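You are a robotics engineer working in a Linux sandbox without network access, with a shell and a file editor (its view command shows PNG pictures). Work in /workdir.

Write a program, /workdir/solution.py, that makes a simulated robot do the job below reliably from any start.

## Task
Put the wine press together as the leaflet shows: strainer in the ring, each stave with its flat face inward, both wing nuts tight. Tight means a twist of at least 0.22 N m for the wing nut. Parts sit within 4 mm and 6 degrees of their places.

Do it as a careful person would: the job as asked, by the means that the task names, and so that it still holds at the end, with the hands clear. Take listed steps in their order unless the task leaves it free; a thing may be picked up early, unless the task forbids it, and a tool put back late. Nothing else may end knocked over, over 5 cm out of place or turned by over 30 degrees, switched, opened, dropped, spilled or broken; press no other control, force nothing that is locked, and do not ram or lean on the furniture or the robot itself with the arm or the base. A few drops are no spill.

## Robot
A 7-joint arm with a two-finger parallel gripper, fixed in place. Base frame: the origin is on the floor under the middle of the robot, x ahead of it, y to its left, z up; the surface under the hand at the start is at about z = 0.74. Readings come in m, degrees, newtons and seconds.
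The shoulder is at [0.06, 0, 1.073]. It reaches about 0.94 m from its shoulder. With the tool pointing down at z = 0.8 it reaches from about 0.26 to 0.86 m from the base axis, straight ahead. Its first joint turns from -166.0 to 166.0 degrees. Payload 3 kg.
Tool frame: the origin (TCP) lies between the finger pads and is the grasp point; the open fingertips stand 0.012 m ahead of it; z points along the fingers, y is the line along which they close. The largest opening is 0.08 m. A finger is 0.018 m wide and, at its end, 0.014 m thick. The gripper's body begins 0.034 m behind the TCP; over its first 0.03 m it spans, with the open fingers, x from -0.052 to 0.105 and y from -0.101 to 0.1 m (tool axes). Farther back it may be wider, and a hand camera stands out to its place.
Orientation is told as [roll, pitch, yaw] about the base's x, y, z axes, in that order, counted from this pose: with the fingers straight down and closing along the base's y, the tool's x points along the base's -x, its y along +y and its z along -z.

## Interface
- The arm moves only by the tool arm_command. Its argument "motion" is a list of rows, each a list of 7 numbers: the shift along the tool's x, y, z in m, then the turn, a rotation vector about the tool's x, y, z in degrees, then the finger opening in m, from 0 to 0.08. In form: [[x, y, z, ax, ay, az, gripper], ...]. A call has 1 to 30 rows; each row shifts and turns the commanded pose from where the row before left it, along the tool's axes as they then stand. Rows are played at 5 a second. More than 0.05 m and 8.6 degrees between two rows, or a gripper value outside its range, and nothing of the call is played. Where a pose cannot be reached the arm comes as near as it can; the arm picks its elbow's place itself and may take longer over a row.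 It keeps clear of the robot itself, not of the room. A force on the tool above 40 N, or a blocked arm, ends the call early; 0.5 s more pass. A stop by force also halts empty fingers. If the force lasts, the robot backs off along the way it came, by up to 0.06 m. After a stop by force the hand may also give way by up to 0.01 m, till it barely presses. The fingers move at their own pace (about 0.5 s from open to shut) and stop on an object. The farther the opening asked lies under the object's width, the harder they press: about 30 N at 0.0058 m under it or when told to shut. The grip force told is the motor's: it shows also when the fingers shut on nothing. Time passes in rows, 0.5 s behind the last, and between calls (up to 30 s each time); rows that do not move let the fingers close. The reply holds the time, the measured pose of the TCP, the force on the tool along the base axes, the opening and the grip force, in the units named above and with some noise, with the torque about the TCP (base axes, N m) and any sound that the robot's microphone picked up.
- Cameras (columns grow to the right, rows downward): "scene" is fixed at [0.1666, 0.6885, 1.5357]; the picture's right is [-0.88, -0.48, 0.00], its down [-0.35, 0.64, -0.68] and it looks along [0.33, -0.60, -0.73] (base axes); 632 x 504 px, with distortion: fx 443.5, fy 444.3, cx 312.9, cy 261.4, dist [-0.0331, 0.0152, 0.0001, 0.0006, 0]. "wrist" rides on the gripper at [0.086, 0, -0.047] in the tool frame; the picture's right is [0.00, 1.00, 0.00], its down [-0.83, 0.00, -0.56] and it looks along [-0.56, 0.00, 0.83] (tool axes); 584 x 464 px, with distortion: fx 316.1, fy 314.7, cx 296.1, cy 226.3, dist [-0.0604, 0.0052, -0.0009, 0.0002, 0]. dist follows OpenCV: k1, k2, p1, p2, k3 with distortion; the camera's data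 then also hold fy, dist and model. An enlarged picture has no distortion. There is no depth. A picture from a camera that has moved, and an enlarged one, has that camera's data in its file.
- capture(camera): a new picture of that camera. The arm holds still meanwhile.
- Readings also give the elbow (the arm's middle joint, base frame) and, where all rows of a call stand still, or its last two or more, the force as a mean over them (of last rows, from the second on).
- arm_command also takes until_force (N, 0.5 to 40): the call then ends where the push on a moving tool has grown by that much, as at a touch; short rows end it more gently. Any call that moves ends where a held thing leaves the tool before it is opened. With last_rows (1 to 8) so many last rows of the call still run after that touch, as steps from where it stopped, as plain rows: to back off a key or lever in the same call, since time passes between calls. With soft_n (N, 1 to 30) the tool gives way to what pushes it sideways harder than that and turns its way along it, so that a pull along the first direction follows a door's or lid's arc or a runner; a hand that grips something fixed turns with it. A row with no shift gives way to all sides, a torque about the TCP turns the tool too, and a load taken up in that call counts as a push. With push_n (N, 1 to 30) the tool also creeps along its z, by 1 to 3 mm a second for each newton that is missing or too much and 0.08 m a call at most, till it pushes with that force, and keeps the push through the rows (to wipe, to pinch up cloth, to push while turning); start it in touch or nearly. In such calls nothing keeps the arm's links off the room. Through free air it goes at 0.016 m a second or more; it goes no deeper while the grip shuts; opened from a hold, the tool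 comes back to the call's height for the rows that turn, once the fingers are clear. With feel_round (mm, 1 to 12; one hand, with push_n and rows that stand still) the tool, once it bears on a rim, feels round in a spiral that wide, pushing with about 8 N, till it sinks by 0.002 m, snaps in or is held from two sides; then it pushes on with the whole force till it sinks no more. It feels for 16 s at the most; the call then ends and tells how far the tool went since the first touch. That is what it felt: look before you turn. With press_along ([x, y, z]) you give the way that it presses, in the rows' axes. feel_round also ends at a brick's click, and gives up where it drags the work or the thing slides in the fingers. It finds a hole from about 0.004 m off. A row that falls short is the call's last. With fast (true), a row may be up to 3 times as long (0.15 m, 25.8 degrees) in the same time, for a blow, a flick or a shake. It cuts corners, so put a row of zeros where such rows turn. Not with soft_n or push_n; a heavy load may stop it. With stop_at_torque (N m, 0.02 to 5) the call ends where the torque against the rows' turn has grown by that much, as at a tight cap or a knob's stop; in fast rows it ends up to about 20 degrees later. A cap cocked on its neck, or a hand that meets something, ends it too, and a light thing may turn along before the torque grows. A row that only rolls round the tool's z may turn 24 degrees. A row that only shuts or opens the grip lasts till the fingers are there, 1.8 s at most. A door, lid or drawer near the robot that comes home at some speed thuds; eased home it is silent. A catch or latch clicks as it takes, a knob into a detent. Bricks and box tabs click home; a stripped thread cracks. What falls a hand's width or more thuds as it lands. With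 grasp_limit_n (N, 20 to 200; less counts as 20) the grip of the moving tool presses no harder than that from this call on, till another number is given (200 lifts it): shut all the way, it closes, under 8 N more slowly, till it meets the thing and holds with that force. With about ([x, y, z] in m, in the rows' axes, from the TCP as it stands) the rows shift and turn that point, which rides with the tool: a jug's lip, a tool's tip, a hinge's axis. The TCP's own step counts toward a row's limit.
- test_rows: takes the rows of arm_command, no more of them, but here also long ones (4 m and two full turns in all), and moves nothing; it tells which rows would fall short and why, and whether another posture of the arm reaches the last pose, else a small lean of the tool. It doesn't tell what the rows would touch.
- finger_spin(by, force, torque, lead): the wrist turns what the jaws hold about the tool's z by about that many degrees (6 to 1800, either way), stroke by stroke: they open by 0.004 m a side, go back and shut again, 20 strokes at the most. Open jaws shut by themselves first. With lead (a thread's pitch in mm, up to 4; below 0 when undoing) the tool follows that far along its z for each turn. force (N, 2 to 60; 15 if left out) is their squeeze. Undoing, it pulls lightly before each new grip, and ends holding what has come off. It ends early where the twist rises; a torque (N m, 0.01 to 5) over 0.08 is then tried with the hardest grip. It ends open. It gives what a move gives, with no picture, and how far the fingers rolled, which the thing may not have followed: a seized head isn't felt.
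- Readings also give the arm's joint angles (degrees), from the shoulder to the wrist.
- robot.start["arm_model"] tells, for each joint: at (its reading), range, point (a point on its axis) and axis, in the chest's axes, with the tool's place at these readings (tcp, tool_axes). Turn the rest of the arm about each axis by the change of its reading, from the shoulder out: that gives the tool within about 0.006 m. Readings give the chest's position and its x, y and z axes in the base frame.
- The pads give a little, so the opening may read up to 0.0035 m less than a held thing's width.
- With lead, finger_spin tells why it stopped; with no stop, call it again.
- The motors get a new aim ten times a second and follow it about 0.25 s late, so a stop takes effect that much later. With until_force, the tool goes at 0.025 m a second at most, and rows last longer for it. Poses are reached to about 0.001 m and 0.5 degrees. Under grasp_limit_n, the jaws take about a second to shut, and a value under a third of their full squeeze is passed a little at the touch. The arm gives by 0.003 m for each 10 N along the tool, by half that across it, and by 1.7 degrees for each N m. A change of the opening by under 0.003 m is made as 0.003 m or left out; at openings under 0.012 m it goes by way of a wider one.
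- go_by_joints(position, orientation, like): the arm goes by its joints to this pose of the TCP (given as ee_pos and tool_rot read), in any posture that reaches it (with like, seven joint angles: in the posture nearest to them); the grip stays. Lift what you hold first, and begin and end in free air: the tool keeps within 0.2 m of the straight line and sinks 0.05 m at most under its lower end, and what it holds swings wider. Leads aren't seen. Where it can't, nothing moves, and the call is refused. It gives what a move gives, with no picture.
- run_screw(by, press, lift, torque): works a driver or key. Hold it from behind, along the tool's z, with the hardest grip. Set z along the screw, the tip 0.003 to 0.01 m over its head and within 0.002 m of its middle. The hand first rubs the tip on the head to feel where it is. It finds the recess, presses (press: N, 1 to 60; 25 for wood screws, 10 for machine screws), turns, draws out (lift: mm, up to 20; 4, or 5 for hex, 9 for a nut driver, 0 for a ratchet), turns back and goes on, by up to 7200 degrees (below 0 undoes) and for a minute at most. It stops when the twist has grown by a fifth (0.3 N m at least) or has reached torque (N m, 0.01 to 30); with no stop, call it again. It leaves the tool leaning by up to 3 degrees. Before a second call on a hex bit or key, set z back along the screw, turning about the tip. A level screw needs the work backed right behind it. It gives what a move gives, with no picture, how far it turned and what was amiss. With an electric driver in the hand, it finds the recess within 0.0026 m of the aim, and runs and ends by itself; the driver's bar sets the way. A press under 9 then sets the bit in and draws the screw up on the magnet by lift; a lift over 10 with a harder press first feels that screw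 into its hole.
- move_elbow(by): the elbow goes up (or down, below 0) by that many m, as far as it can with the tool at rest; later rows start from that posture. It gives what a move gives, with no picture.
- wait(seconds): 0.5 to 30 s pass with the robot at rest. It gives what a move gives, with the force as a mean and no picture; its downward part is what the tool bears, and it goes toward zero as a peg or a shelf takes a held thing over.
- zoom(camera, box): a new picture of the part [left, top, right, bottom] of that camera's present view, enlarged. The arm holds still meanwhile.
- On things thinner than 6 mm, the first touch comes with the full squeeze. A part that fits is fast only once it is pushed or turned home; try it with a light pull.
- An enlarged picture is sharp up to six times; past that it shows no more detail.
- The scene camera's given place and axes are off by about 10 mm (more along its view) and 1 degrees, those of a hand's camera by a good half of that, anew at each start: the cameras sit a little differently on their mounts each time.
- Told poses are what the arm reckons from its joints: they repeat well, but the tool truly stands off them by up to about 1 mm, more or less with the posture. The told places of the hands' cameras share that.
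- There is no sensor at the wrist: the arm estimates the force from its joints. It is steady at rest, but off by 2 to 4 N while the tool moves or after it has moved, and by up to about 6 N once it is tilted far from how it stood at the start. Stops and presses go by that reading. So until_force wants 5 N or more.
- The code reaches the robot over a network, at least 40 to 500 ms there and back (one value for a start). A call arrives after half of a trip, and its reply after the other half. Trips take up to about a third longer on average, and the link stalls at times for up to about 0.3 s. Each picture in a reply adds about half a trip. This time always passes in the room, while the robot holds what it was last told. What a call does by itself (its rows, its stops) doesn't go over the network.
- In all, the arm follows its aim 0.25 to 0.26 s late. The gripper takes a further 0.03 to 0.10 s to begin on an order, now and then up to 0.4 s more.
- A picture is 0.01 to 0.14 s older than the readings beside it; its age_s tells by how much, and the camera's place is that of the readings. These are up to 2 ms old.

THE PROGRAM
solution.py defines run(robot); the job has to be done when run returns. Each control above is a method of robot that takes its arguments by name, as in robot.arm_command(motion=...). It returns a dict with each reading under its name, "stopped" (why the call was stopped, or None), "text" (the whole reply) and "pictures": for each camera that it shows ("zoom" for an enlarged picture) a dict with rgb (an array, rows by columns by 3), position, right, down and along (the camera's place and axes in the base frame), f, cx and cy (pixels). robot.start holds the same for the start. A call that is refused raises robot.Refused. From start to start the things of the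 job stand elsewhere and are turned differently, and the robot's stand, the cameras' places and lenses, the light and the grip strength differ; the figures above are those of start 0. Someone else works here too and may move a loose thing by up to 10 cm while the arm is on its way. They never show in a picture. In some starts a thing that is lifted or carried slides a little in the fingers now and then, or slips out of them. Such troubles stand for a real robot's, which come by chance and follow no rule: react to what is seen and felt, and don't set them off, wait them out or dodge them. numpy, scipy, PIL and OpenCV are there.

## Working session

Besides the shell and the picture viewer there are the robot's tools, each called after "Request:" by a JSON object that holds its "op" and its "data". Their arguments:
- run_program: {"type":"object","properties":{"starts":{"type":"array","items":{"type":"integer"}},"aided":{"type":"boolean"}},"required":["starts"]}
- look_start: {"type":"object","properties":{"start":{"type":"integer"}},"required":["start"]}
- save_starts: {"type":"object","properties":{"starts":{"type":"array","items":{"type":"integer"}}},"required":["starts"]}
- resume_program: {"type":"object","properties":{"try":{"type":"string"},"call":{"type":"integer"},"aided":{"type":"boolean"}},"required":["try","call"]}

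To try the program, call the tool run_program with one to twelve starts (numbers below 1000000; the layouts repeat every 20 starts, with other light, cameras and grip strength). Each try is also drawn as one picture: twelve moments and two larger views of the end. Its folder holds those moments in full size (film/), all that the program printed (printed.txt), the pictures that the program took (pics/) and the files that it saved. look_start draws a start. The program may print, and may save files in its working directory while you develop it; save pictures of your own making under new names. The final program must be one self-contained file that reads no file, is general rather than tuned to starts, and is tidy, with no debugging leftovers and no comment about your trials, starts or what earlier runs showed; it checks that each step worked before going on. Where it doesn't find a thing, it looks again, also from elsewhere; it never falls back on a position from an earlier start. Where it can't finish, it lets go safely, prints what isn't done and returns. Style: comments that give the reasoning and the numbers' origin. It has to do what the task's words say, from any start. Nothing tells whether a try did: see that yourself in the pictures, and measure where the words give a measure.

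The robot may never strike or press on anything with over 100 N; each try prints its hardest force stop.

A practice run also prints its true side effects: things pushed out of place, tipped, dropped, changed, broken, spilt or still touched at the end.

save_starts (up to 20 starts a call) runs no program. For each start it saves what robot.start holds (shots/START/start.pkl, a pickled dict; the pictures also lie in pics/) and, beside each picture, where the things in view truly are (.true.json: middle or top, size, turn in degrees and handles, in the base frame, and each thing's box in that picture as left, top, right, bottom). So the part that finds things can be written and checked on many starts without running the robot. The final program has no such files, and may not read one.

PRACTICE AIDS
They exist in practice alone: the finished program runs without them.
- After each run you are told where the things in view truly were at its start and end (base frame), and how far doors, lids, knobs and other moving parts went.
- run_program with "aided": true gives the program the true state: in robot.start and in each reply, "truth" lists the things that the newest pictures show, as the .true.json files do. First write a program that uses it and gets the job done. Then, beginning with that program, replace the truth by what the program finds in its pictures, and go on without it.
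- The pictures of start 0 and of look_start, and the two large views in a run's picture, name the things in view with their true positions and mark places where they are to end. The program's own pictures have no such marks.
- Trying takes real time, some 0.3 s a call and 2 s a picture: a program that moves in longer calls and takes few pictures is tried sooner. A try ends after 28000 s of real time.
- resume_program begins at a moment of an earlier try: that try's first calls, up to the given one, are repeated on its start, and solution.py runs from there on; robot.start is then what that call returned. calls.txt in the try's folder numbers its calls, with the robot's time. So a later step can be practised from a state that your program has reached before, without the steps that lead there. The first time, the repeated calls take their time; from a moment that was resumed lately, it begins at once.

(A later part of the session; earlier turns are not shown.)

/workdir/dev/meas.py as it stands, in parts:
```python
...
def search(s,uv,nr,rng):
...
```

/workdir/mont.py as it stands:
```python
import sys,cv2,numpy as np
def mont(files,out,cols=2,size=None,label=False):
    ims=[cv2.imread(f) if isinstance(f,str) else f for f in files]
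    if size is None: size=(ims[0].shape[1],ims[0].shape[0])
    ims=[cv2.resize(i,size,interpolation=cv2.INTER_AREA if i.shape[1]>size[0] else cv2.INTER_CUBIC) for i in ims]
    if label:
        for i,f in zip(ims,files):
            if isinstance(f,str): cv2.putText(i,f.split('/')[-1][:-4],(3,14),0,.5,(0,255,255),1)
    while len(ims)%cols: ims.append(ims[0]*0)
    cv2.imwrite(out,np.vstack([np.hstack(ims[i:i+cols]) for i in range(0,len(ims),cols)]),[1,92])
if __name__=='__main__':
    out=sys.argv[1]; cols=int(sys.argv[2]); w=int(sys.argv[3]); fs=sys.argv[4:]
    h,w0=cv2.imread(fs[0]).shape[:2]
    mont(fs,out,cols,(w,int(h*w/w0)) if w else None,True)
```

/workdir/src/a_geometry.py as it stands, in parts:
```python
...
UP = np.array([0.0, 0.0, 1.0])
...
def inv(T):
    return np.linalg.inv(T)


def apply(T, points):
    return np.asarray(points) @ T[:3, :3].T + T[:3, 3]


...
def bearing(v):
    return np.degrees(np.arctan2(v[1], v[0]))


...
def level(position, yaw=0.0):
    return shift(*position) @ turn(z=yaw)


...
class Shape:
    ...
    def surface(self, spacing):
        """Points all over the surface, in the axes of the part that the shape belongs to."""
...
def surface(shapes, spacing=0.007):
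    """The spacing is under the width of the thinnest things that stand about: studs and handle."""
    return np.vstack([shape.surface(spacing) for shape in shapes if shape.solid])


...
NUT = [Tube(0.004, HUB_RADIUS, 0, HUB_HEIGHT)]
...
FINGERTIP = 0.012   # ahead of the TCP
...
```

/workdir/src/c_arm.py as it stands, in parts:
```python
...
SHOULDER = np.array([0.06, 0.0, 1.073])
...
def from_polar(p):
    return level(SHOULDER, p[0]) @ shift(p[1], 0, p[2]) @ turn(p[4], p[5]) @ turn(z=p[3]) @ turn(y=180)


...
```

```bash
cd /workdir; cat src/a_geometry.py
```

```text
"""Assemble the wine press as its leaflet shows.

Order of the leaflet: ring into the pan, strainer into the ring, twice six staves,
hoop, crossbar, two wing nuts.

Every part is found by its colour and outline in a picture laid flat on the table, and
then measured by fitting a model of its edges to an enlarged wrist picture.  The same
fit tells how a part hangs in the fingers and whether it sits in its place afterwards.

Lengths are in metres and angles in degrees.  Poses are 4 x 4 matrices.  The sizes of the
parts were measured in enlarged pictures, those of the hand come from the robot's data.
"""
import contextlib
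import copy
import functools
import heapq
import itertools

import cv2
import numpy as np
from scipy.optimize import least_squares
from scipy.spatial.transform import Rotation

# ---------------------------------------------------------------------------- poses

UP = np.array([0.0, 0.0, 1.0])


def by_merit(trial):
    """The key by which (merit, pose) pairs are compared."""
    return trial[0]


def shift(x=0.0, y=0.0, z=0.0):
    T = np.eye(4)
    T[:3, 3] = x, y, z
    return T


def turn(x=0.0, y=0.0, z=0.0):
    """Rotation by a rotation vector."""
    T = np.eye(4)
    T[:3, :3] = cv2.Rodrigues(np.radians([x, y, z]))[0]
    return T


def step(d):
    """Six numbers, a shift and a rotation vector, as a pose."""
    return shift(*d[:3]) @ turn(*d[3:6])


def as_step(T):
    return np.r_[T[:3, 3], Rotation.from_matrix(T[:3, :3]).as_rotvec(degrees=True)]


def inv(T):
    return np.linalg.inv(T)


def apply(T, points):
    return np.asarray(points) @ T[:3, :3].T + T[:3, 3]


def at(T):
    return T[:3, 3].copy()


def norm(v):
    return np.linalg.norm(v, axis=-1)


def bearing(v):
    return np.degrees(np.arctan2(v[1], v[0]))


def heading(angle):
    """The level unit vector of a bearing."""
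    a = np.radians(angle)
    return np.array([np.cos(a), np.sin(a), 0 * a]).T


def yaw_of(T):
    return bearing(T[:3, 0])


def lean_of(T):
    return np.degrees(np.arccos(np.clip(T[2, 2], -1, 1)))


def wrap(angle, period=360.0):
    return (angle + period / 2) % period - period / 2


def level(position, yaw=0.0):
    return shift(*position) @ turn(z=yaw)


def swung(T, point, angle):
    """A pose turned about the vertical through a point."""
    return level(point, angle) @ shift(*-point) @ T


def hand_down(position, yaw, pitch=0.0):
    """Tool pose with the fingers down.  The camera is on the side opposite to yaw; a
    positive pitch lifts it, and at 34 degrees it looks straight down."""
    return level(position, yaw) @ turn(y=pitch) @ turn(y=180)


# --------------------------------------------------------------------------- shapes

SKIN = 0.0002   # solids shrink by this in sight tests, so that they do not hide their own edges


def steps(a, b, spacing):
    return np.linspace(a, b, 2 + int(np.max(np.abs(b - a)) / spacing))


def line_points(a, b, spacing, wanted=0):
    """Points along a line, with its direction.  To have as many as wanted they may be four times as close."""
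    n = max(2, int(norm(b - a) / spacing), min(wanted, int(4 * norm(b - a) / spacing)))
    share = (np.arange(n) + 1) / (n + 1)
    return np.c_[a + np.outer(share, b - a), np.tile((b - a) / norm(b - a), (n, 1))]


class Shape:
    """A profile drawn out along z.  edges says which of its edges show in pictures
    ("all", "top" or None); a shape that is not solid hides nothing."""

    def __init__(self, z0, z1, pose, edges, solid):
        self.z0, self.z1, self.edges, self.solid = z0, z1, edges, solid
        self.pose = np.eye(4) if pose is None else pose

    def heights(self):
        return {"all": (self.z0, self.z1), "top": (self.z1,)}[self.edges]

    def between_ends(self, P, D):
        """The stretch of each ray P + t D, 0 < t < 1, between the shape's two ends."""
        ends = (np.array([[self.z0 + SKIN], [self.z1 - SKIN]]) - P[:, 2]) / (D[:, 2] + 1e-12)
        return np.maximum(ends.min(0), 0), np.minimum(ends.max(0), 1)

    def distance(self, P):
        """Signed distance of points; beside corners it errs on the small side."""
        side = self.profile_distance(P[..., :2])
        end = np.maximum(self.z0 - P[..., 2], P[..., 2] - self.z1)
        return np.hypot(np.maximum(side, 0), np.maximum(end, 0)) + np.minimum(np.maximum(side, end), 0)

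    def surface(self, spacing):
        """Points all over the surface, in the axes of the part that the shape belongs to."""
        rim = self.rim(spacing)
        spans = [steps(lo, hi, spacing) for lo, hi in zip(rim.min(0), rim.max(0))]
        face = np.array(list(itertools.product(*spans)))
        face = face[self.profile_distance(face) < -0.001]
        layers = [(rim, z) for z in steps(self.z0, self.z1, spacing)] + [(face, self.z0), (face, self.z1)]
        return apply(self.pose, np.vstack([np.c_[xy, np.full(len(xy), z)] for xy, z in layers]))


class Prism(Shape):
    """Corners run anticlockwise; a solid prism has to be convex.  wanted is the number of points
    for short edges that are to have a say beside the long ones."""

    def __init__(self, corners, z0, z1, pose=None, edges="all", solid=True, wanted=0):
        super().__init__(z0, z1, pose, edges, solid)
        self.corners, self.wanted = np.array(corners, float), wanted
        sides = np.roll(self.corners, -1, 0) - self.corners
        self.normals = sides[:, ::-1] * [1, -1] / norm(sides)[:, None]
        self.offsets = (self.normals * self.corners).sum(1)

    def profile_distance(self, xy):
        return (xy @ self.normals.T - self.offsets).max(-1)

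    def rim(self, spacing):
        return np.vstack([steps(a, b, spacing)[1:] for a, b in zip(self.corners, np.roll(self.corners, -1, 0))])

    def blocks(self, P, D):
        first, last = self.between_ends(P, D)
        rate = D[:, :2] @ self.normals.T + 1e-12
        cross = (self.offsets - SKIN - P[:, :2] @ self.normals.T) / rate
        return (np.maximum(first, np.where(rate < 0, cross, 0).max(1))
                < np.minimum(last, np.where(rate > 0, cross, 1).min(1)))

    def outline(self, eye, spacing):
        lines = []
        for a, b in zip(self.corners, np.roll(self.corners, -1, 0)):
            lines += [(np.r_[a, z], np.r_[b, z]) for z in self.heights()]
            if self.edges == "all":
                lines.append((np.r_[a, self.z0], np.r_[a, self.z1]))
        return np.vstack([line_points(a, b, spacing, self.wanted) for a, b in lines])


class Tube(Shape):
    def __init__(self, inner, outer, z0, z1, pose=None, edges="all", solid=True):
        super().__init__(z0, z1, pose, edges, solid)
        self.inner, self.outer = inner, outer

    def profile_distance(self, xy):
        r = norm(xy)
        return np.maximum(r - self.outer, self.inner - r) if self.inner else r - self.outer

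    def rim(self, spacing):
        angles = np.linspace(0, 360, max(8, int(2 * np.pi * self.outer / spacing)), endpoint=False)
        return self.outer * heading(angles)[:, :2]

    def blocks(self, P, D):
        first, last = self.between_ends(P, D)
        speed = (D[:, :2] ** 2).sum(1) + 1e-12
        nearest = np.clip(-(P[:, :2] * D[:, :2]).sum(1) / speed, first, last)
        r_first, r_near, r_last = (norm(P[:, :2] + t[:, None] * D[:, :2]) for t in (first, nearest, last))
        return (first < last) & (r_near < self.outer - SKIN) & (np.maximum(r_first, r_last) > self.inner + SKIN)

    def outline(self, eye, spacing):
        rows = []
        for r, z in itertools.product([r for r in (self.inner, self.outer) if r], self.heights()):
            a = np.linspace(0, 2 * np.pi, max(12, int(2 * np.pi * r / spacing)), endpoint=False)
            rows.append(np.c_[r * np.cos(a), r * np.sin(a), z + 0 * a, -np.sin(a), np.cos(a), 0 * a])
        if self.edges == "all" and norm(eye[:2]) > 1.5 * self.outer:
            for side in (-1, 1):   # the two lines where the sight grazes the mantle
                a = np.arctan2(eye[1], eye[0]) + side * np.arccos(self.outer / norm(eye[:2]))
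                xy = self.outer * np.array([np.cos(a), np.sin(a)])
                rows.append(line_points(np.r_[xy, self.z0], np.r_[xy, self.z1], spacing))
        return np.vstack(rows)


def box(x0, x1, y0, y1, z0, z1, **options):
    return Prism([(x0, y0), (x1, y0), (x1, y1), (x0, y1)], z0, z1, **options)


def place(shapes, pose):
    """A body: a list of (shape, the shape's pose)."""
    return [(shape, pose @ shape.pose) for shape in shapes]


def moved(body, T):
    return [(shape, T @ pose) for shape, pose in body]


def surface(shapes, spacing=0.007):
    """The spacing is under the width of the thinnest things that stand about: studs and handle."""
    return np.vstack([shape.surface(spacing) for shape in shapes if shape.solid])


def hidden(points, eye, body):
    out = np.zeros(len(points), bool)
    for shape, pose in body:
        if shape.solid:
            back = inv(pose)
            P = apply(back, points)
            out |= shape.blocks(P, apply(back, eye) - P)
    return out


def distance(points, body):
    return np.min([shape.distance(apply(inv(pose), points)) for shape, pose in body if shape.solid],
                  axis=0, initial=np.inf)


# ---------------------------------------------------------------------------- parts
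# A part's origin is the middle of its underside, with z up as it sits in the press.

SIDEWAYS = turn(x=90)   # for profiles drawn in x and z

# Pan: x runs through the posts, and the spout is at -y.
PAN_FLOOR, PAN_RIM, POST_X, POST_SHOULDER, STUD_TOP = 0.045, 0.0577, 0.104, 0.172, 0.196
SPOUT = (0.0, -0.095, 0.042)
PAN = [Tube(0.0818, 0.0871, 0.036, PAN_RIM, edges="top"), Tube(0, 0.085, 0.0, PAN_FLOOR, edges=None),
       box(-0.006, 0.006, -0.11, -0.085, 0.025, 0.05, edges=None)]
for half in (turn(), turn(z=180)):
    PAN += [box(0.085, 0.117, -0.0125, 0.0125, 0.036, 0.0485, pose=half, edges="top"),
            Tube(0, 0.007, 0.047, POST_SHOULDER, pose=half @ shift(POST_X)),
            Tube(0, 0.004, POST_SHOULDER - 0.001, STUD_TOP - 0.001, pose=half @ shift(POST_X), edges=None),
            Tube(0, 0.003, POST_SHOULDER, STUD_TOP, pose=half @ shift(POST_X), edges="top")]
    for corner in (half @ turn(z=45), half @ turn(z=135)):   # a foot, and a lug that centres the ring
        PAN += [box(0.06, 0.1, -0.008, 0.008, 0, 0.036, pose=corner, edges=None),
                box(0.0695, 0.076, -0.005, 0.005, 0.04, PAN_RIM, pose=corner, edges=None)]
STUD = [Tube(0, 0.004, -0.009, -0.001), Tube(0, 0.003, -0.002, 0, edges="top")]   # from its tip down

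# Ring: twelve slots, the first on x.  Of bright metal only the top face shows, since the
# sides mirror the table.
RING_IN, RING_OUT, RING_HEIGHT, SLOT_RADIUS, SLOT_FLOOR = 0.0473, 0.068, 0.02, 0.057, 0.004
SLOTS = [turn(z=30 * k) @ shift(SLOT_RADIUS, 0, SLOT_FLOOR) for k in range(12)]
RING = [Tube(RING_IN, RING_OUT, 0, RING_HEIGHT, edges="top")]
RING += [box(-0.00516, 0.00516, -0.01216, 0.01216, 0, RING_HEIGHT - SLOT_FLOOR, pose=slot, edges="top", solid=False)
         for slot in SLOTS]

KNOB_TOP = 0.032
STRAINER = [Tube(0, 0.0463, 0, 0.004, edges="top"), Tube(0, 0.0045, 0.003, 0.019, edges=None),
            Tube(0, 0.009, 0.018, KNOB_TOP, edges="top")]

# Stave: the flat face is at -x; the other face is stepped back alike at both ends.
STAVE_LENGTH, TENON, HOOP_STEP = 0.105, 0.016, 0.089
STAVE = [box(-0.005, 0.005, -0.0119, 0.0119, 0, STAVE_LENGTH, edges=None),
         box(0, 0.008, -0.0119, 0.0119, TENON, HOOP_STEP, edges=None),
         Prism([(-0.005, 0), (0.005, 0), (0.005, TENON), (0.008, TENON), (0.008, HOOP_STEP), (0.005, HOOP_STEP),
                (0.005, STAVE_LENGTH), (-0.005, STAVE_LENGTH)], -0.0119, 0.0119, SIDEWAYS, solid=False, wanted=10)]
OTHER_END_UP = shift(z=STAVE_LENGTH) @ turn(x=180)

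RACK_TOP = 0.0217
RACK_HOLES = [shift(0.052 * (i - 1), 0.056 * (j - 1.5), 0.006) for i in range(3) for j in range(4)]
RACK = [box(-0.072, 0.072, -0.1092, 0.1092, 0, RACK_TOP)]
RACK += [box(-0.0055, 0.0055, -0.0125, 0.0125, 0, RACK_TOP - 0.006, pose=hole, edges="top", solid=False)
         for hole in RACK_HOLES]

# Hoop: its inner edges are chamfered.
HOOP_IN, HOOP_OUT, HOOP_HEIGHT = 0.0635, 0.0684, 0.018
HOOP = [Tube(0.0647, HOOP_OUT, 0, HOOP_HEIGHT), Tube(HOOP_IN, 0.066, 0.002, HOOP_HEIGHT - 0.002, edges=None)]

# Crossbar with its pressing plate, spindle and handle; the bar and the handle run along x.
BAR_BOTTOM, BAR_TOP, HANDLE_HEIGHT = 0.032, 0.046, 0.118
ALONG_HANDLE = shift(z=HANDLE_HEIGHT) @ turn(y=90)
CROSSBAR = [box(-0.118, 0.118, -0.015, 0.015, BAR_BOTTOM, BAR_TOP), Tube(0, 0.049, 0, 0.011, edges="top"),
            Tube(0, 0.012, 0.01, 0.058, edges=None), Tube(0, 0.006, 0.05, 0.11, edges=None),
            Tube(0, 0.01, 0.106, 0.126, edges="top"), Tube(0, 0.004, -0.05, 0.05, pose=ALONG_HANDLE, edges=None),
            Tube(0, 0.007, 0.047, 0.065, pose=ALONG_HANDLE), Tube(0, 0.007, -0.065, -0.047, pose=ALONG_HANDLE)]
CROSSBAR += [Tube(0, 0.0048, 0, BAR_TOP, pose=shift(x), edges="top", solid=False) for x in (-POST_X, POST_X)]

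# Wing nut: the wings lie in x and z.  Their outer edges are parallel, which makes a grip.
HUB_RADIUS, HUB_HEIGHT, WING_REACH, WING_MIDDLE, WING_HALF = 0.0096, 0.012, 0.0228, 0.018, 0.0022
WING = [(0.008, 0.002), (0.0139, 0.004), (0.0229, 0.0142), (0.0227, 0.0216), (0.019, 0.0249), (0.012, 0.0219),
        (0.008, 0.012)]
NUT = [Tube(0.004, HUB_RADIUS, 0, HUB_HEIGHT)]
NUT += [Prism(WING, -WING_HALF, WING_HALF, pose=half @ SIDEWAYS) for half in (turn(), turn(z=180))]

# The leaflet's stands, 0.415 m wide and 0.265 m tall, with x running back from the foot.  The printed
# side leans back by 0.14 m, the blank side by 0.04 m; each gets 15 mm of margin.
STAND_FOOT = [box(0, 0.12, -0.2075, 0.2075, 0, 0.01)]
BEHIND_FOOT = [box(0.12, 1, -1, 1, 0, 0.01)]
STANDS = {printed: [Prism([(-0.015, 0), (0.2, 0), (0.2, 0.28), (setback - 0.015, 0.28)], -0.222, 0.222, pose=SIDEWAYS)]
          for printed, setback in ((True, 0.14), (False, 0.04))}

FINGERTIP = 0.012   # ahead of the TCP


def hand_shapes(opening):
    """The hand in tool axes: fingers, body, the housing at -x, the camera, the wrist."""
    shapes = []
    for half in (turn(), turn(z=180)):
        shapes += [box(-0.009, 0.009, opening / 2, opening / 2 + 0.014, -0.008, FINGERTIP, pose=half),
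                   box(-0.011, 0.011, opening / 2 + 0.006, opening / 2 + 0.028, -0.036, -0.007, pose=half)]
    return shapes + [box(-0.0175, 0.0175, -0.101, 0.101, -0.055, -0.034),
                     box(-0.028, 0.028, -0.101, 0.101, -0.105, -0.055),
                     box(-0.052, -0.02, -0.025, 0.025, -0.1, -0.045),
                     box(0.07, 0.105, -0.02, 0.02, -0.07, -0.034), box(0.02, 0.08, -0.008, 0.008, -0.09, -0.055),
                     Tube(0, 0.05, -0.26, -0.1)]


@functools.cache
def finger_points(opening):
    return surface(hand_shapes(opening)[:4])


@functools.cache
def hand_points(opening):
    shapes = hand_shapes(opening)
    return np.vstack([finger_points(opening), surface(shapes[4:-1]), surface(shapes[-1:], 0.015)])
```

```bash
cd /workdir; grep -B14 -A3 -E '!! tighten' runs/036_start11/log.txt | cut -c1-230 | grep -v "fit " | head -70; grep -B12 -A3 -E '!! tighten' runs/036_start9/log.txt | cut -c1-230 | grep -v "fit "; grep -E "crossbar" runs/036_start18/log.txt | tail -12 | cut -c1-200
```

```text
2358.0 see_nut wing nut 5s -0.0008068301295954816
2358.0   choose 2.6s cost 6 open 0.054 [[0.46, 9.01, 30.11, 10.84]]
2367.0   feel False left [ 0.3  0.  -0.5] | p [0.3962 0.3039 0.9452] pol [ 7. 30. 10.] F [0.7, -1.4, 3.5] T [0.08, -0.12, -0.18] w 0.054 
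2368.8   grip 0.054 0.1 | p [0.3964 0.3039 0.9454] pol [ 7. 31. 10.] F [0.7, -1.5, 3.5] T [0.08, -0.11, -0.17] w 0.054 
2373.5   grip 0.0 17.7 | p [0.4002 0.2974 0.9455] pol [ 8. 30. 10.] F [3.4, -18.3, 5.0] T [0.15, -0.41, 0.25] w 0.0158 
2376.4   STOP 1 {'grasp_limit_n': 200} | p [0.4021 0.2956 0.9458] pol [ 9. 30. 10.] F [-0.3, -0.4, 2.1] T [0.04, -0.24, -0.03] w 0.0536 
2377.4   grip 0.054 0.2 | p [0.4021 0.2955 0.9458] pol [ 9. 30. 10.] F [-0.3, -0.3, 2.0] T [0.04, -0.24, -0.05] w 0.0536 
2379.8   STOP 4 {} | p [0.405  0.3046 0.9736] pol [ 7. 30. 10.] F [-0.2, -2.0, 0.7] T [0.31, 0.0, -0.27] w 0.0536 
2379.8 !! tighten the arm did not get to its aim (out of reach)
2382.0 recover  1s 
2382.0 ===== wing nut 2 1
2382.0   choose 0.1s cost 0 open 0.080 [[0.46, 29.21, -7.32, 13.09]]
--
2406.7 see_nut wing nut 4s -0.00072790753721097
2406.7   choose 2.0s cost 6 open 0.054 [[0.45, 3.03, 31.51, -5.58]]
2415.9   feel False left [-0.3  0.2 -0.1] | p [0.3969 0.303  0.9449] pol [ 1. 31. -7.] F [0.2, -0.7, 0.9] T [0.04, -0.15, -0.1] w 0.0536 
2417.7   grip 0.054 0.0 | p [0.3971 0.3027 0.9446] pol [ 1. 31. -7.] F [-0.2, -0.5, 0.9] T [0.03, -0.13, -0.11] w 0.0536 
2425.3   grip 0.0 14.9 | p [0.3972 0.2981 0.9458] pol [ 2. 31. -6.] F [-2.4, -13.6, 2.6] T [-0.05, -0.32, 0.18] w 0.0221 
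2428.6   STOP 1 {'grasp_limit_n': 200} | p [0.3991 0.2943 0.9452] pol [ 3. 31. -6.] F [-1.6, 0.2, 0.4] T [0.05, -0.18, -0.14] w 0.0536 
2429.6   grip 0.054 0.0 | p [0.3992 0.2942 0.9453] pol [ 3. 31. -6.] F [-1.5, 0.2, 0.5] T [0.04, -0.15, -0.15] w 0.0536 
2432.0   STOP 4 {} | p [0.4023 0.2981 0.9745] pol [ 1. 31. -6.] F [-1.6, -0.2, 0.1] T [0.16, -0.16, -0.22] w 0.0536 
2432.0 !! tighten the arm did not get to its aim (out of reach)
2434.2 recover  1s 
2434.2 ===== wing nut 2 2
2434.2   choose 0.1s cost 0 open 0.080 [[0.46, 29.21, -7.32, 13.09]]
--
2456.1 see_nut wing nut 5s 0.0003691489542189119
2456.1   choose 1.9s cost 6 open 0.054 [[0.46, 0.5, 30.1, 10.86]]
2464.6   feel False left [ 0.4  0.8 -0.3] | p [0.3967 0.3033 0.9459] pol [-2. 31. 10.] F [0.2, 0.8, 2.8] T [-0.1, -0.18, 0.08] w 0.0536 
2466.4   grip 0.054 0.1 | p [0.3968 0.3034 0.9458] pol [-2. 31. 10.] F [0.1, 0.8, 2.7] T [-0.1, -0.18, 0.08] w 0.0536 
2472.1   grip 0.0 15.7 | p [0.3997 0.2974 0.9455] pol [ 0. 30. 11.] F [0.5, -15.3, 0.6] T [0.19, -0.35, 0.19] w 0.0187 
2475.9   STOP 1 {'grasp_limit_n': 200} | p [0.4012 0.2947 0.9454] pol [ 0. 30. 10.] F [-1.3, 0.0, 1.3] T [-0.03, -0.17, 0.07] w 0.0536 
2476.9   grip 0.054 0.1 | p [0.4012 0.2947 0.9454] pol [ 0. 30. 10.] F [-1.3, 0.0, 1.4] T [-0.04, -0.16, 0.07] w 0.0536 
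2479.3   STOP 4 {} | p [0.4067 0.3051 0.9759] pol [-1. 30. 10.] F [-1.9, -0.5, 0.7] T [0.04, -0.26, -0.22] w 0.0536 
2479.3 !! tighten the arm did not get to its aim (out of reach)
2481.6 recover  1s 
2481.6 ===== wing nut 2 3
2481.6   choose 0.1s cost 0 open 0.080 [[0.46, -58.67, 12.81, 7.8]]
--
2504.2 see_nut wing nut 5s -0.0006474279431872842
2504.2   choose 1.8s cost 6 open 0.054 [[0.46, -2.89, 30.08, 10.91]]
2513.2   feel False left [-0.7 -0.2 -0.3] | p [0.3992 0.3043 0.9453] pol [-5. 31. 10.] F [0.0, -0.5, 2.8] T [0.06, -0.32, -0.03] w 0.0536 
2515.0   grip 0.054 0.1 | p [0.3992 0.3043 0.9453] pol [-5. 31. 10.] F [0.1, -0.4, 2.8] T [0.06, -0.31, -0.02] w 0.0536 
2519.2   grip 0.0 15.3 | p [0.3994 0.2986 0.9457] pol [-4. 30. 10.] F [-2.4, -14.4, 3.6] T [0.04, -0.35, 0.24] w 0.0193 
2522.9   STOP 1 {'grasp_limit_n': 200} | p [0.4014 0.2948 0.9462] pol [-3. 30. 10.] F [-1.9, 0.8, 0.4] T [-0.01, -0.18, -0.07] w 0.0542 
2523.9   grip 0.054 0.1 | p [0.4014 0.2948 0.9462] pol [-3. 30. 10.] F [-1.9, 0.9, 0.4] T [0.0, -0.19, -0.07] w 0.0542 
2526.3   STOP 4 {} | p [0.4101 0.3055 0.9731] pol [-5. 30. 10.] F [0.0, -0.5, 0.4] T [0.08, -0.06, -0.05] w 0.0542 
2526.3 !! tighten the arm did not get to its aim (out of reach)
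2528.5 recover  1s 
2528.5 ===== wing nut 2 4
2528.5   choose 0.1s cost 0 open 0.080 [[0.45, -88.42, 14.99, 0.41]]
1354.4 see_nut wing nut 5s 0.0001890531831850728
1354.4   choose 2.3s cost 6 open 0.054 [[0.56, -23.66, -29.53, 12.32]]
1363.4   feel False left [ 0.  -0.1  0.1] | p [0.5808 0.2015 0.9454] pol [-22. -30.  12.] F [-1.8, 0.5, 0.2] T [-0.17, -0.02, 0.09] w 0.054 
1365.3   grip 0.054 0.0 | p [0.5807 0.2017 0.9456] pol [-22. -30.  12.] F [-1.8, 0.6, 0.2] T [-0.16, -0.01, 0.1] w 0.054 
1373.1   grip 0.0 21.3 | p [0.5818 0.2083 0.9466] pol [-22. -29.  11.] F [5.2, 13.2, -1.8] T [0.08, 0.1, 0.26] w 0.0138 
1376.1   STOP 1 {'grasp_limit_n': 200} | p [0.5815 0.2108 0.9456] pol [-22. -29.  11.] F [-1.1, -0.2, 1.1] T [0.16, -0.02, 0.08] w 0.0534 
1377.2   grip 0.054 0.0 | p [0.5815 0.2108 0.9456] pol [-22. -29.  11.] F [-1.1, -0.1, 1.1] T [0.16, -0.02, 0.09] w 0.0534 
1379.7   STOP 4 {} | p [0.5797 0.2083 0.9758] pol [-24. -30.  13.] F [-1.2, -0.2, 0.6] T [0.09, -0.12, 0.09] w 0.0534 
1379.7 !! tighten the arm did not get to its aim (out of reach)
1382.0 recover  1s 
1382.0 ===== wing nut 2 1
1382.0   choose 0.2s cost 0 open 0.080 [[0.57, -29.39, 7.36, 13.07]]
 104.9   fit 066_crossbar pic 15  0.9 [ 0.  -0.1 -0.3][ 0.   0.  -0.1] [[0.1607 0.8109 0.7387] yaw 148.5 lean 0.0]
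 261.8   fit 105_crossbar pic 52  0.88 [-0.5  0.1 -0. ][ 0.  0. -0.] [[0.1602 0.8111 0.739 ] yaw 148.6 lean 0.0]
 696.2   fit 246_crossbar pic 148  0.91 [-0.6 -0.4 -0. ][ 0.   0.  -0.2] [[0.1601 0.8106 0.739 ] yaw 148.5 lean 0.0]
 781.0   fit 286_crossbar pic 167  0.86 [ 0.  -0.4 -0.5][0. 0. 0.] [[0.1607 0.8106 0.7385] yaw 148.6 lean 0.0]
 784.4   fit 288_crossbar pic 169  0.83 [-0.  -0.6 -0.4][0. 0. 0.] [[0.1607 0.8104 0.7386] yaw 148.7 lean 0.0]
 931.5 ===== crossbar 0
 934.7 ===== crossbar 1
 936.6 ===== crossbar 2
 938.6 ===== crossbar 3
 940.5 ===== crossbar 4
 942.4 ===== crossbar 5
 944.4 ===== crossbar 6
```

View /workdir/runs/036_start18/film.png

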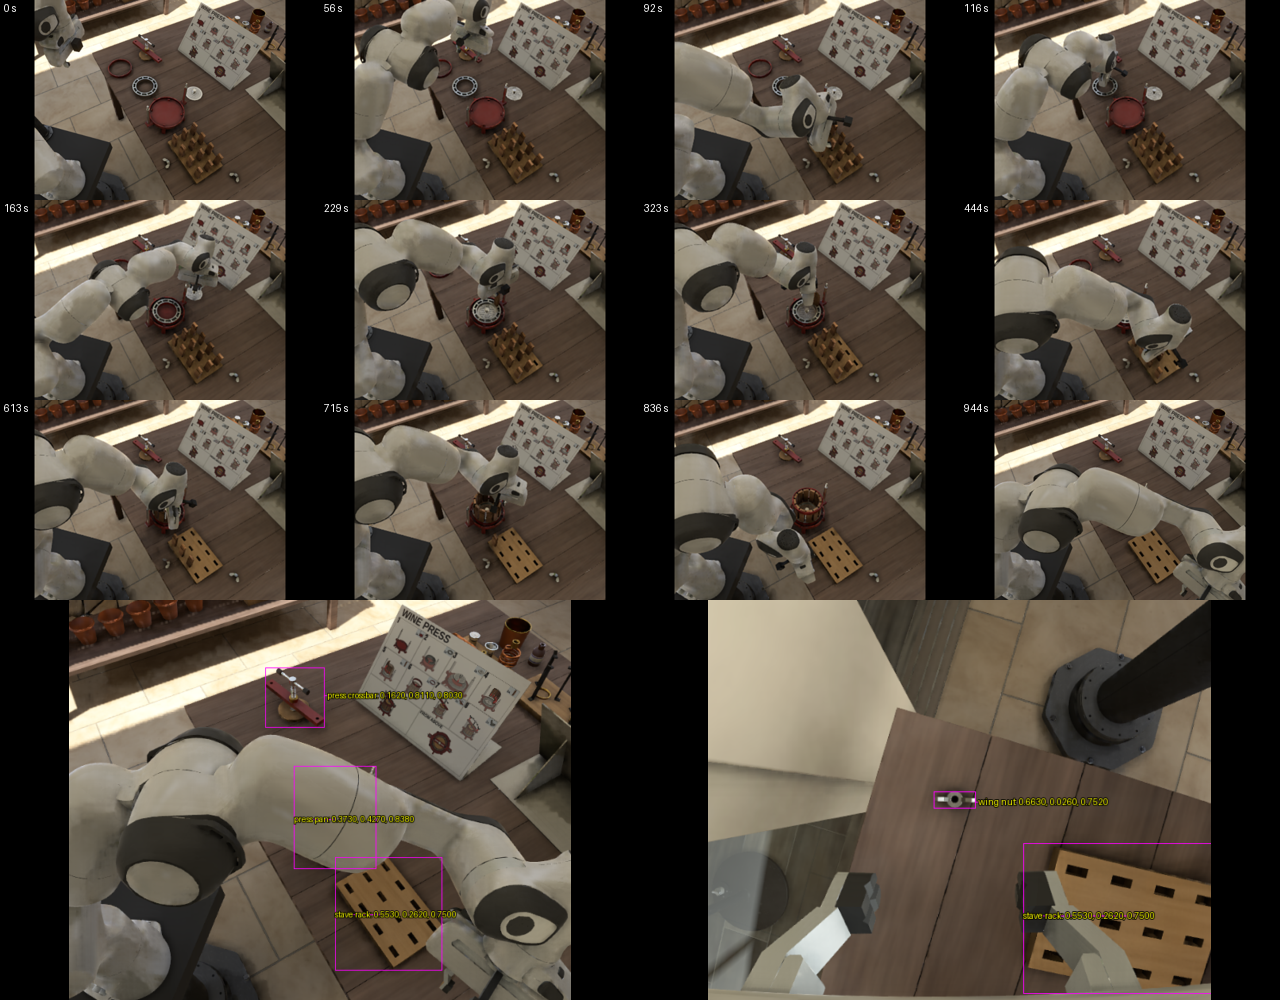

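```bash
cd /workdir; python3 - <<'P'
import json,glob,numpy as np,collections
for s in range(20):
    out={}
    for f in glob.glob(f'shots/{s}/pics/*.true.json')+glob.glob(f'shots/{s}/*.true.json'):
        d=json.load(open(f))
        L=d if isinstance(d,list) else d.get('things',d)
        for t in L:
            p=t.get('middle') or t.get('top')
            out.setdefault(t['name'],set()).add(round(float(np.hypot(p[0]-.06,p[1])),2))
    print(s,{k[-9:]:max(v) for k,v in out.items()})
P
for f in runs/0[23]*/log.txt; do awk '/=====/{s=$3" "$4} /STOP.*held thing left/{print s}' $f; done | sed 's/ [0-9]*$//' | sort | uniq -c
```

```text
      3 crossbar
      9 hoop
      5 laying out
      1 ring
     21 stave
      2 strainer
     31 wing nutTraceback (most recent call last):
  File "<stdin>", line 9, in <module>
TypeError: 'NoneType' object is not subscriptable
```

```bash
cd /workdir/dev; cat > t40.py <<'P'
from lib import *
import re
N=surface(NUT,0.001)
rows=[]
for f in sorted(glob.glob('/workdir/runs/03[3-6]*/log.txt')):
    L=open(f).read().split('\n'); nut=None
    for i,l in enumerate(L):
        if 'see_nut' in l and '!!' not in l:
            c=[]
            for k in range(i-1,i-14,-1):
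                m=re.search(r'fit \S*wingnut pic \d+ +([\d.]+) .*\[\[(.*)\] yaw (\S+)',L[k])
                if m: c.append((float(m[1]),level([float(x) for x in m[2].split()],float(m[3]))))
                elif 'fit' not in L[k]: break
            nut=max(c,key=by_merit)[1] if c else None
        if 'choose' in l and 'open 0.054' in l and nut is not None:
            g=[x for x in L[i+1:i+9] if ' grip ' in x][:3]
            if len(g)<3: continue
            pol=eval(l[l.index('[['):])[0]
            def P(x): return np.array([float(v) for v in re.search(r'p \[(.*?)\]',x)[1].split()])
            def V(x,k): return np.array(eval(re.search(k+r' (\[.*?\])',x)[1]))
            p=P(g[0]); d=p-SHOULDER
            tool=from_polar([bearing(d),np.hypot(d[0],d[1]),d[2],*pol[1:]])
            q=apply(inv(tool)@nut,N); b=q[(abs(q[:,0])<.009)&(q[:,2]<FINGERTIP)]
            hi,lo=b[b[:,1].argmax()],b[b[:,1].argmin()]
            loc=lambda x:apply(inv(nut)@tool,x)
            lean=tool[:3,:3].T@UP
            print(f.split('/')[-2],'pitch/roll',np.degrees(np.arcsin(lean[:2])).round(0),'pred mid',round((hi[1]+lo[1])*500,1),'w',round((hi[1]-lo[1])*1e3),'r,z',(np.r_[abs(loc(hi)[0]),loc(hi)[2],abs(loc(lo)[0]),loc(lo)[2]]*1e3).round(0),
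              '| moved',round((P(g[1])-p)@tool[:3,1]*1e3,1),'Fy',round((V(g[1],'F')-V(g[0],'F'))@tool[:3,1]),'w',g[1].split()[-1],'T',round(V(g[1],'T')[2]-(V(g[0],'T')[2]+V(g[2],'T')[2])/2,2))
P
python3 t40.py
```

```text
034_start14 pitch/roll [8. 1.] pred mid -0.1 w 35 r,z [20. 24. 20. 10.] | moved -0.5 Fy 1 w 0.0204 T 0.5
034_start14 pitch/roll [1. 8.] pred mid -0.1 w 34 r,z [18. 24. 19. 10.] | moved 0.2 Fy 2 w 0.022 T 0.38
034_start2 pitch/roll [5. 6.] pred mid 0.1 w 36 r,z [20. 24. 19. 10.] | moved -0.2 Fy 0 w 0.0209 T 0.54
034_start2 pitch/roll [1. 8.] pred mid -0.7 w 35 r,z [18. 24. 20. 10.] | moved -0.4 Fy -3 w 0.0201 T 0.5
034_start3 pitch/roll [-24.   2.] pred mid -0.9 w 32 r,z [19. 13. 21. 23.] | moved -0.5 Fy -4 w 0.0195 T 0.48
034_start3 pitch/roll [-1.  8.] pred mid 0.9 w 34 r,z [19. 25. 17.  8.] | moved 0.4 Fy 1 w 0.0231 T 0.43
034_start4 pitch/roll [8. 2.] pred mid 0.6 w 36 r,z [21. 23. 20. 10.] | moved -0.2 Fy 1 w 0.0215 T 0.48
034_start4 pitch/roll [ 2. 24.] pred mid -1.3 w 31 r,z [15. 23. 16.  7.] | moved -3.4 Fy -11 w 0.0203 T 0.48
035_start0 pitch/roll [8. 3.] pred mid 0.4 w 36 r,z [20. 24. 20. 10.] | moved 0.3 Fy 1 w 0.0227 T 0.48
035_start0 pitch/roll [-15. -28.] pred mid -0.3 w 32 r,z [16.  6. 17. 24.] | moved 3.4 Fy 12 w 0.0326 T 0.12
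035_start0 pitch/roll [16. 35.] pred mid -1.0 w 32 r,z [16. 24.  7. -0.] | moved -3.9 Fy -14 w 0.023 T -0.05
035_start0 pitch/roll [19. 33.] pred mid -1.6 w 32 r,z [16. 24.  7.  0.] | moved -4.6 Fy -14 w 0.0342 T -0.06
035_start0 pitch/roll [-36. -14.] pred mid -1.6 w 31 r,z [18. 13. 20. 24.] | moved 2.7 Fy 7 w 0.0272 T 0.4
035_start0 pitch/roll [24.  1.] pred mid 1.0 w 31 r,z [21. 23. 18. 12.] | moved -1.2 Fy -1 w 0.0278 T 0.58
035_start5 pitch/roll [  8. -14.] pred mid -0.5 w 31 r,z [14.  8. 20. 20.] | moved 0.9 Fy 3 w 0.02 T 0.32
035_start5 pitch/roll [2. 8.] pred mid -0.1 w 36 r,z [19. 25. 20. 10.] | moved -1.5 Fy -4 w 0.0247 T 0.6
035_start5 pitch/roll [ 8. -0.] pred mid 0.9 w 35 r,z [21. 20. 19. 12.] | moved -0.0 Fy 0 w 0.0182 T 0.33
035_start5 pitch/roll [ 5. 15.] pred mid 0.1 w 34 r,z [18. 24. 17.  8.] | moved -1.9 Fy -3 w 0.0283 T 0.55
035_start6 pitch/roll [-15.  -4.] pred mid -0.3 w 34 r,z [19. 10. 20. 24.] | moved 0.5 Fy 2 w 0.023 T 0.5
035_start6 pitch/roll [8. 2.] pred mid 0.6 w 35 r,z [20. 24. 20. 10.] | moved 0.2 Fy 0 w 0.0218 T 0.55
035_start7 pitch/roll [-5. -6.] pred mid 0.4 w 35 r,z [20. 10. 19. 25.] | moved 1.2 Fy 4 w 0.0185 T 0.3
035_start7 pitch/roll [7. 4.] pred mid -0.5 w 36 r,z [20. 24. 20. 10.] | moved -1.2 Fy -3 w 0.0238 T 0.66
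035_start7 pitch/roll [31. -8.] pred mid 0.4 w 30 r,z [22. 22. 19. 16.] | moved 1.3 Fy 1 w 0.0186 T 0.23
035_start7 pitch/roll [  2. -32.] pred mid 1.3 w 30 r,z [15.  5. 15. 22.] | moved 5.5 Fy 14 w 0.0139 T 0.24
035_start7 pitch/roll [ 1. 32.] pred mid 0.0 w 31 r,z [16. 24. 14.  4.] | moved -5.3 Fy -15 w 0.015 T 0.24
035_start7 pitch/roll [-32.   1.] pred mid -1.2 w 32 r,z [18. 14. 23. 21.] | moved 0.4 Fy 0 w 0.0249 T 0.64
036_start11 pitch/roll [32. -5.] pred mid 2.1 w 29 r,z [23. 21. 16. 16.] | moved 0.4 Fy 0 w 0.0189 T 0.44
036_start11 pitch/roll [-4.  7.] pred mid -0.7 w 33 r,z [17. 19. 20. 16.] | moved -0.1 Fy -1 w 0.018 T 0.08
036_start11 pitch/roll [-15.   5.] pred mid -0.5 w 32 r,z [19. 13. 20. 22.] | moved -0.5 Fy 0 w 0.0176 T 0.01
036_start11 pitch/roll [-26.  18.] pred mid -0.5 w 25 r,z [15. 19.  7.  3.] | moved -1.1 Fy -4 w 0.0211 T 0.23
036_start11 pitch/roll [ 6. 31.] pred mid -1.7 w 29 r,z [14. 23. 16.  6.] | moved -6.0 Fy -10 w 0.0158 T 0.36
036_start11 pitch/roll [-7. 31.] pred mid -1.2 w 28 r,z [13. 22.  7.  1.] | moved -2.1 Fy -5 w 0.0221 T 0.31
036_start11 pitch/roll [10. 30.] pred mid -1.1 w 30 r,z [14. 23. 16.  7.] | moved -5.8 Fy -12 w 0.0187 T 0.12
036_start11 pitch/roll [12. 29.] pred mid -0.3 w 31 r,z [16. 24. 16.  6.] | moved -4.0 Fy -8 w 0.0193 T 0.28
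036_start11 pitch/roll [24. -2.] pred mid 1.5 w 33 r,z [22. 22. 19. 13.] | moved 0.7 Fy 2 w 0.0293 T 0.68
036_start13 pitch/roll [-0.  0.] pred mid 0.3 w 36 r,z [21. 12. 19. 25.] | moved -0.4 Fy 0 w 0.0234 T 0.47
036_start13 pitch/roll [8. 2.] pred mid 0.4 w 36 r,z [21. 23. 20. 10.] | moved 0.1 Fy 1 w 0.0202 T 0.4
036_start15 pitch/roll [-0.  0.] pred mid -0.5 w 37 r,z [20. 24. 21. 14.] | moved -0.5 Fy 0 w 0.023 T 0.46
036_start15 pitch/roll [-32.   2.] pred mid -1.5 w 33 r,z [19. 15. 23. 22.] | moved -0.0 Fy 0 w 0.0176 T 0.28
036_start15 pitch/roll [31.  5.] pred mid 1.8 w 31 r,z [21. 23. 18. 13.] | moved 0.5 Fy 3 w 0.0267 T 0.54
036_start16 pitch/roll [-27.  16.] pred mid 0.1 w 28 r,z [18. 18. 21. 20.] | moved -1.5 Fy -5 w 0.0206 T 0.31
036_start16 pitch/roll [-32.   4.] pred mid 0.4 w 32 r,z [20. 16. 22. 22.] | moved 0.1 Fy -3 w 0.0188 T 0.39
036_start16 pitch/roll [32.  5.] pred mid 1.4 w 31 r,z [21. 23. 18. 13.] | moved 0.1 Fy 3 w 0.026 T 0.66
036_start16 pitch/roll [ 8. -2.] pred mid 0.0 w 35 r,z [20. 24. 20. 11.] | moved 0.2 Fy 0 w 0.0176 T 0.04
036_start16 pitch/roll [32. -2.] pred mid 2.0 w 30 r,z [22. 22. 17. 15.] | moved 0.1 Fy -3 w 0.0182 T 0.47
036_start17 pitch/roll [31. -6.] pred mid 1.6 w 29 r,z [22. 22. 18. 16.] | moved 0.8 Fy 1 w 0.0192 T 0.36
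036_start17 pitch/roll [  3. -32.] pred mid 2.1 w 28 r,z [ 6.  1. 13. 22.] | moved 2.9 Fy 7 w 0.0228 T 0.31
036_start17 pitch/roll [  2. -32.] pred mid 1.8 w 29 r,z [ 6.  0. 13. 22.] | moved 2.0 Fy 7 w 0.0238 T 0.44
036_start17 pitch/roll [31. -8.] pred mid 1.4 w 29 r,z [23. 22. 17. 17.] | moved 0.3 Fy 0 w 0.0194 T 0.44
036_start8 pitch/roll [ 8. -1.] pred mid 1.0 w 35 r,z [21. 21. 19. 12.] | moved 0.2 Fy 0 w 0.02 T 0.4
036_start8 pitch/roll [-0.  0.] pred mid 0.5 w 37 r,z [21. 23. 20. 24.] | moved 0.4 Fy 4 w 0.0234 T 0.51
036_start9 pitch/roll [14.  7.] pred mid -0.2 w 35 r,z [19. 25. 20. 10.] | moved -0.9 Fy -4 w 0.021 T 0.6
036_start9 pitch/roll [ 29. -12.] pred mid -0.0 w 28 r,z [22. 22. 18. 17.] | moved 0.9 Fy 2 w 0.0195 T 0.32
036_start9 pitch/roll [ -1. -32.] pred mid 0.8 w 31 r,z [15.  5. 15. 23.] | moved 5.1 Fy 12 w 0.0138 T 0.16
036_start9 pitch/roll [30. 11.] pred mid 0.4 w 35 r,z [21. 23. 19. 12.] | moved -0.9 Fy -3 w 0.0285 T 0.68
```

```bash
cd /workdir; for f in runs/0[23]*/log.txt; do awk -v f=$f '/=====/{s=$3" "$4} /STOP.*held thing left/{ if (s ~ /crossbar|hoop|ring|strainer/) print f, s, $0}' $f; done | cut -c1-200; ls shots/3 shots/3/pics; head -c 900 shots/3/pics/*scene*.true.json
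```

```text
runs/027_start15/log.txt crossbar 0  122.5   STOP 18 {} | p [0.4    0.5803 1.0698] pol [41. -0.  0.] F [1.0, 1.6, 1.4] T [-0.19, 0.06, -0.04] w 0.0 stopped in row 10: the held thing left the tool; t
runs/027_start6/log.txt crossbar 0  115.8   STOP 21 {} | p [0.3336 0.6698 1.0167] pol [81. -0.  0.] F [0.4, 0.2, -0.6] T [-0.01, 0.02, 0.06] w 0.0 stopped in row 4: the held thing left the tool; th
runs/028_start0/log.txt strainer 0  174.6   STOP 15 {} | p [ 0.2887 -0.2526  0.8967] pol [-12.   0.  -0.] F [1.3, 1.7, 0.9] T [-0.08, 0.22, -0.16] w 0.0 stopped in row 3: the held thing left the tool;
runs/028_start0/log.txt hoop 1 1237.3   STOP 7 {} | p [0.3847 0.304  0.9092] pol [-28.   0.   0.] F [0.5, 1.3, 1.0] T [-0.09, 0.13, -0.24] w 0.0 stopped in row 4: the held thing left the tool; th
runs/028_start0/log.txt hoop 3 1700.3   STOP 3 {} | p [0.3218 0.321  0.7842] pol [-96.  -0.  -0.] F [0.5, 1.1, 1.1] T [-0.05, -0.09, -0.26] w 0.0 stopped in row 3: the held thing left the tool; th
runs/028_start0/log.txt hoop 4 1872.5   STOP 10 {} | p [0.4147 0.4126 0.7808] pol [-95.  -0.   1.] F [0.6, 1.9, 2.3] T [-0.16, 0.06, -0.15] w 0.0 stopped in row 10: the held thing left the tool; t
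runs/028_start0/log.txt hoop 6 2356.8   STOP 7 {} | p [0.4145 0.415  0.9561] pol [85.  0. -0.] F [1.1, 1.7, 1.6] T [-0.01, 0.14, -0.07] w 0.0 stopped in row 5: the held thing left the tool; th
runs/028_start0/log.txt hoop 8 2779.2   STOP 10 {} | p [0.3222 0.4147 0.867 ] pol [-13.  -2.   0.] F [1.4, 2.7, 2.7] T [-0.18, 0.18, 0.01] w 0.0 stopped in row 6: the held thing left the tool; th
runs/028_start6/log.txt hoop 1 1346.9   STOP 7 {} | p [0.2168 0.5485 0.8988] pol [61. -0. -0.] F [1.1, 1.7, -1.1] T [-0.17, 0.1, -0.05] w 0.0 stopped in row 4: the held thing left the tool; th
runs/028_start6/log.txt hoop 7 2856.0   STOP 7 {} | p [0.0353 0.5857 0.8902] pol [163.   0.  -0.] F [1.1, 0.0, 0.3] T [0.0, 0.21, 0.04] w 0.0 stopped in row 3: the held thing left the tool; th
runs/035_start0/log.txt ring 0  131.6   STOP 14 {} | p [0.342  0.2277 0.9012] pol [-28.   0.  -0.] F [0.2, 1.9, 1.5] T [-0.23, 0.02, -0.03] w 0.0 stopped in row 4: the held thing left the tool; th
runs/035_start0/log.txt hoop 0  906.8   STOP 17 {} | p [0.3244 0.3833 0.8908] pol [20.  0. -0.] F [0.9, 1.4, 0.9] T [-0.17, 0.07, -0.22] w 0.0 stopped in row 3: the held thing left the tool; th
runs/035_start6/log.txt crossbar 0  996.7   STOP 21 {} | p [0.3339 0.6707 0.8864] pol [80.  0.  0.] F [1.5, 1.4, 0.1] T [-0.38, 0.2, -0.01] w 0.0 stopped in row 1: the held thing left the tool; th
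runs/035_start8/log.txt strainer 0  164.4   STOP 15 {} | p [0.4577 0.2565 0.9785] pol [-56.  -0.   0.] F [1.2, 1.5, 0.6] T [-0.4, 0.14, -0.05] w 0.0 stopped in row 9: the held thing left the tool; th
runs/036_start8/log.txt hoop 0  781.3   STOP 20 {} | p [0.2084 0.604  0.9718] pol [164.   0.  -0.] F [-0.2, 1.3, 0.6] T [-0.3, -0.09, 0.08] w 0.0 stopped in row 11: the held thing left the tool; t
shots/3:
pics
start.pkl

shots/3/pics:
000_scene.json
000_scene.png
000_scene.true.json
000_wrist.json
000_wrist.png
000_wrist.true.json
{"time_s": 0.0, "things": [{"name": "press pan", "centre": [0.348, 0.367, 0.838], "size": [0.236, 0.198, 0.196], "yaw": -41.0, "tilt": 0, "foot_top_z": [0.74, 0.936], "box": [317, 154, 399, 267]}, {"name": "stave ring", "centre": [0.142, 0.472, 0.75], "size": [0.136, 0.136, 0.02], "yaw": 125.0, "tilt": 0, "foot_top_z": [0.74, 0.76], "box": [321, 283, 388, 336]}, {"name": "round strainer", "centre": [0.503, 0.492, 0.756], "size": [0.093, 0.093, 0.032], "yaw": -24.0, "tilt": 0, "foot_top_z": [0.74, 0.772], "box": [272, 212, 307, 234]}, {"name": "oak stave", "centre": [0.542, 0.245, 0.798], "size": [0.013, 0.024, 0.105], "yaw": -124.0, "tilt": 0, "foot_top_z": [0.746, 0.851], "box": [368, 161, 372, 194]}, {"name": "oak stave", "centre": [0.589, 0.214, 0.798], "size": [0.013, 0.024, 0.105], "yaw": -124.0, "tilt": 0, "foot_top_z": [0.746, 0.851], "box": [369, 152, 375, 185]}, {"name": "oak st
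```

```bash
cd /workdir; python3 - <<'P'
import json,glob,numpy as np,collections
for s in range(20):
    out={}
    for f in glob.glob(f'shots/{s}/pics/*.true.json'):
        for t in json.load(open(f))['things']:
            p=t['centre']; r=round(float(np.hypot(p[0]-.06,p[1])),2)
            out.setdefault(t['name'],set()).add(r)
            if 'crossbar' in t['name']: off=round((t['yaw']-np.degrees(np.arctan2(p[1],p[0]-.06))+90)%180-90)
    print(s,{k.split()[-1]:max(v) for k,v in out.items() if k.split()[-1] in('pan','ring','strainer','stave','hoop','crossbar','nut')},off)
P
grep -A25 "122.5   STOP" runs/027_start15/log.txt | cut -c1-160 | head -40
```

```text
 122.5   STOP 18 {} | p [0.4    0.5803 1.0698] pol [41. -0.  0.] F [1.0, 1.6, 1.4] T [-0.19, 0.06, -0.04] w 0.0 stopped in row 10: the held thing left the tool;
 122.5   SOUND ['heard: thud']
 122.5 !! bring the arm did not get to its aim (stopped in row 10: the held thing left the tool; the commanded pose is now the measured one)
 122.5 !! set_in the arm did not get to its aim (stopped in row 10: the held thing left the tool; the commanded pose is now the measured one)
 124.5 recover  2s 
 124.5 ===== crossbar 1
 124.5   choose 0.1s cost 0 open 0.000 [[0.67, 86.28, -33.93, 2.21]]
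 128.0   fit 044_crossbar pic 18  0.1 [ 2.9 -6.9  0.1][ 0.  -0.  -0.4] [[0.4026 0.5733 0.7419] yaw 99.9 lean 0.1]
 128.0 identify crossbar 3s False
 128.0 identify crossbar 3s False
 128.0   choose 0.3s cost 8 open 0.000 [[0.6, -0.04, 0.01, 19.0]]
 132.7   choose 0.4s cost 0 open 0.000 [[0.64, 28.04, -15.98, 30.01]]
 136.1   fit 045_crossbar pic 20  0.88 [ 0.5  3.4 -0.2][ 0.   0.  -1.9] [[0.3432 0.5387 0.7403] yaw 153.4 lean 0.0]
 136.1   fit 046_crossbar pic 20  0.87 [ 0.4  0.4 -0.2][0.  0.  1.7] [[0.3432 0.5387 0.7403] yaw 153.4 lean 0.0]
 136.1 identify crossbar 3s True
 136.1 identify crossbar 3s True
 136.1 find crossbar 10s 
 136.1 find crossbar 10s 
 136.1   choose 0.4s cost 0 open 0.040 [[0.61, 91.17, 0.0, 0.0], [0.69, 4.99, 0.0, -0.0]]
 141.5   fit 047_crossbar pic 21  0.88 [ 0.   0.1 -0.2][ 0.  0. -0.] [[0.3433 0.5388 0.7402] yaw 153.4 lean 0.0]
 141.5 review  1s True
 141.5   fit 048_crossbar pic 22  0.86 [-0.1  0.  -0.1][ 0.  0. -0.] [[0.3431 0.5388 0.7403] yaw 153.4 lean 0.0]
 145.7   fit 049_crossbar pic 23  0.88 [ 0.4 -0.   0.2][ 0.   0.  -0.1] [[0.3435 0.5387 0.7404] yaw 153.4 lean 0.0]
 150.3   grip 0.0 25.1 | p [0.3433 0.5389 0.8583] pol [91.  0. -0.] F [1.6, 0.2, 1.1] T [0.17, 0.23, 0.03] w 0.02 
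 151.7 take crossbar 12s 
 151.7   choose 0.2s cost 0 open 0.026 [[0.69, 5.14, -0.09, -0.11]]Traceback (most recent call last):
  File "<stdin>", line 9, in <module>
NameError: name 'off' is not defined
```

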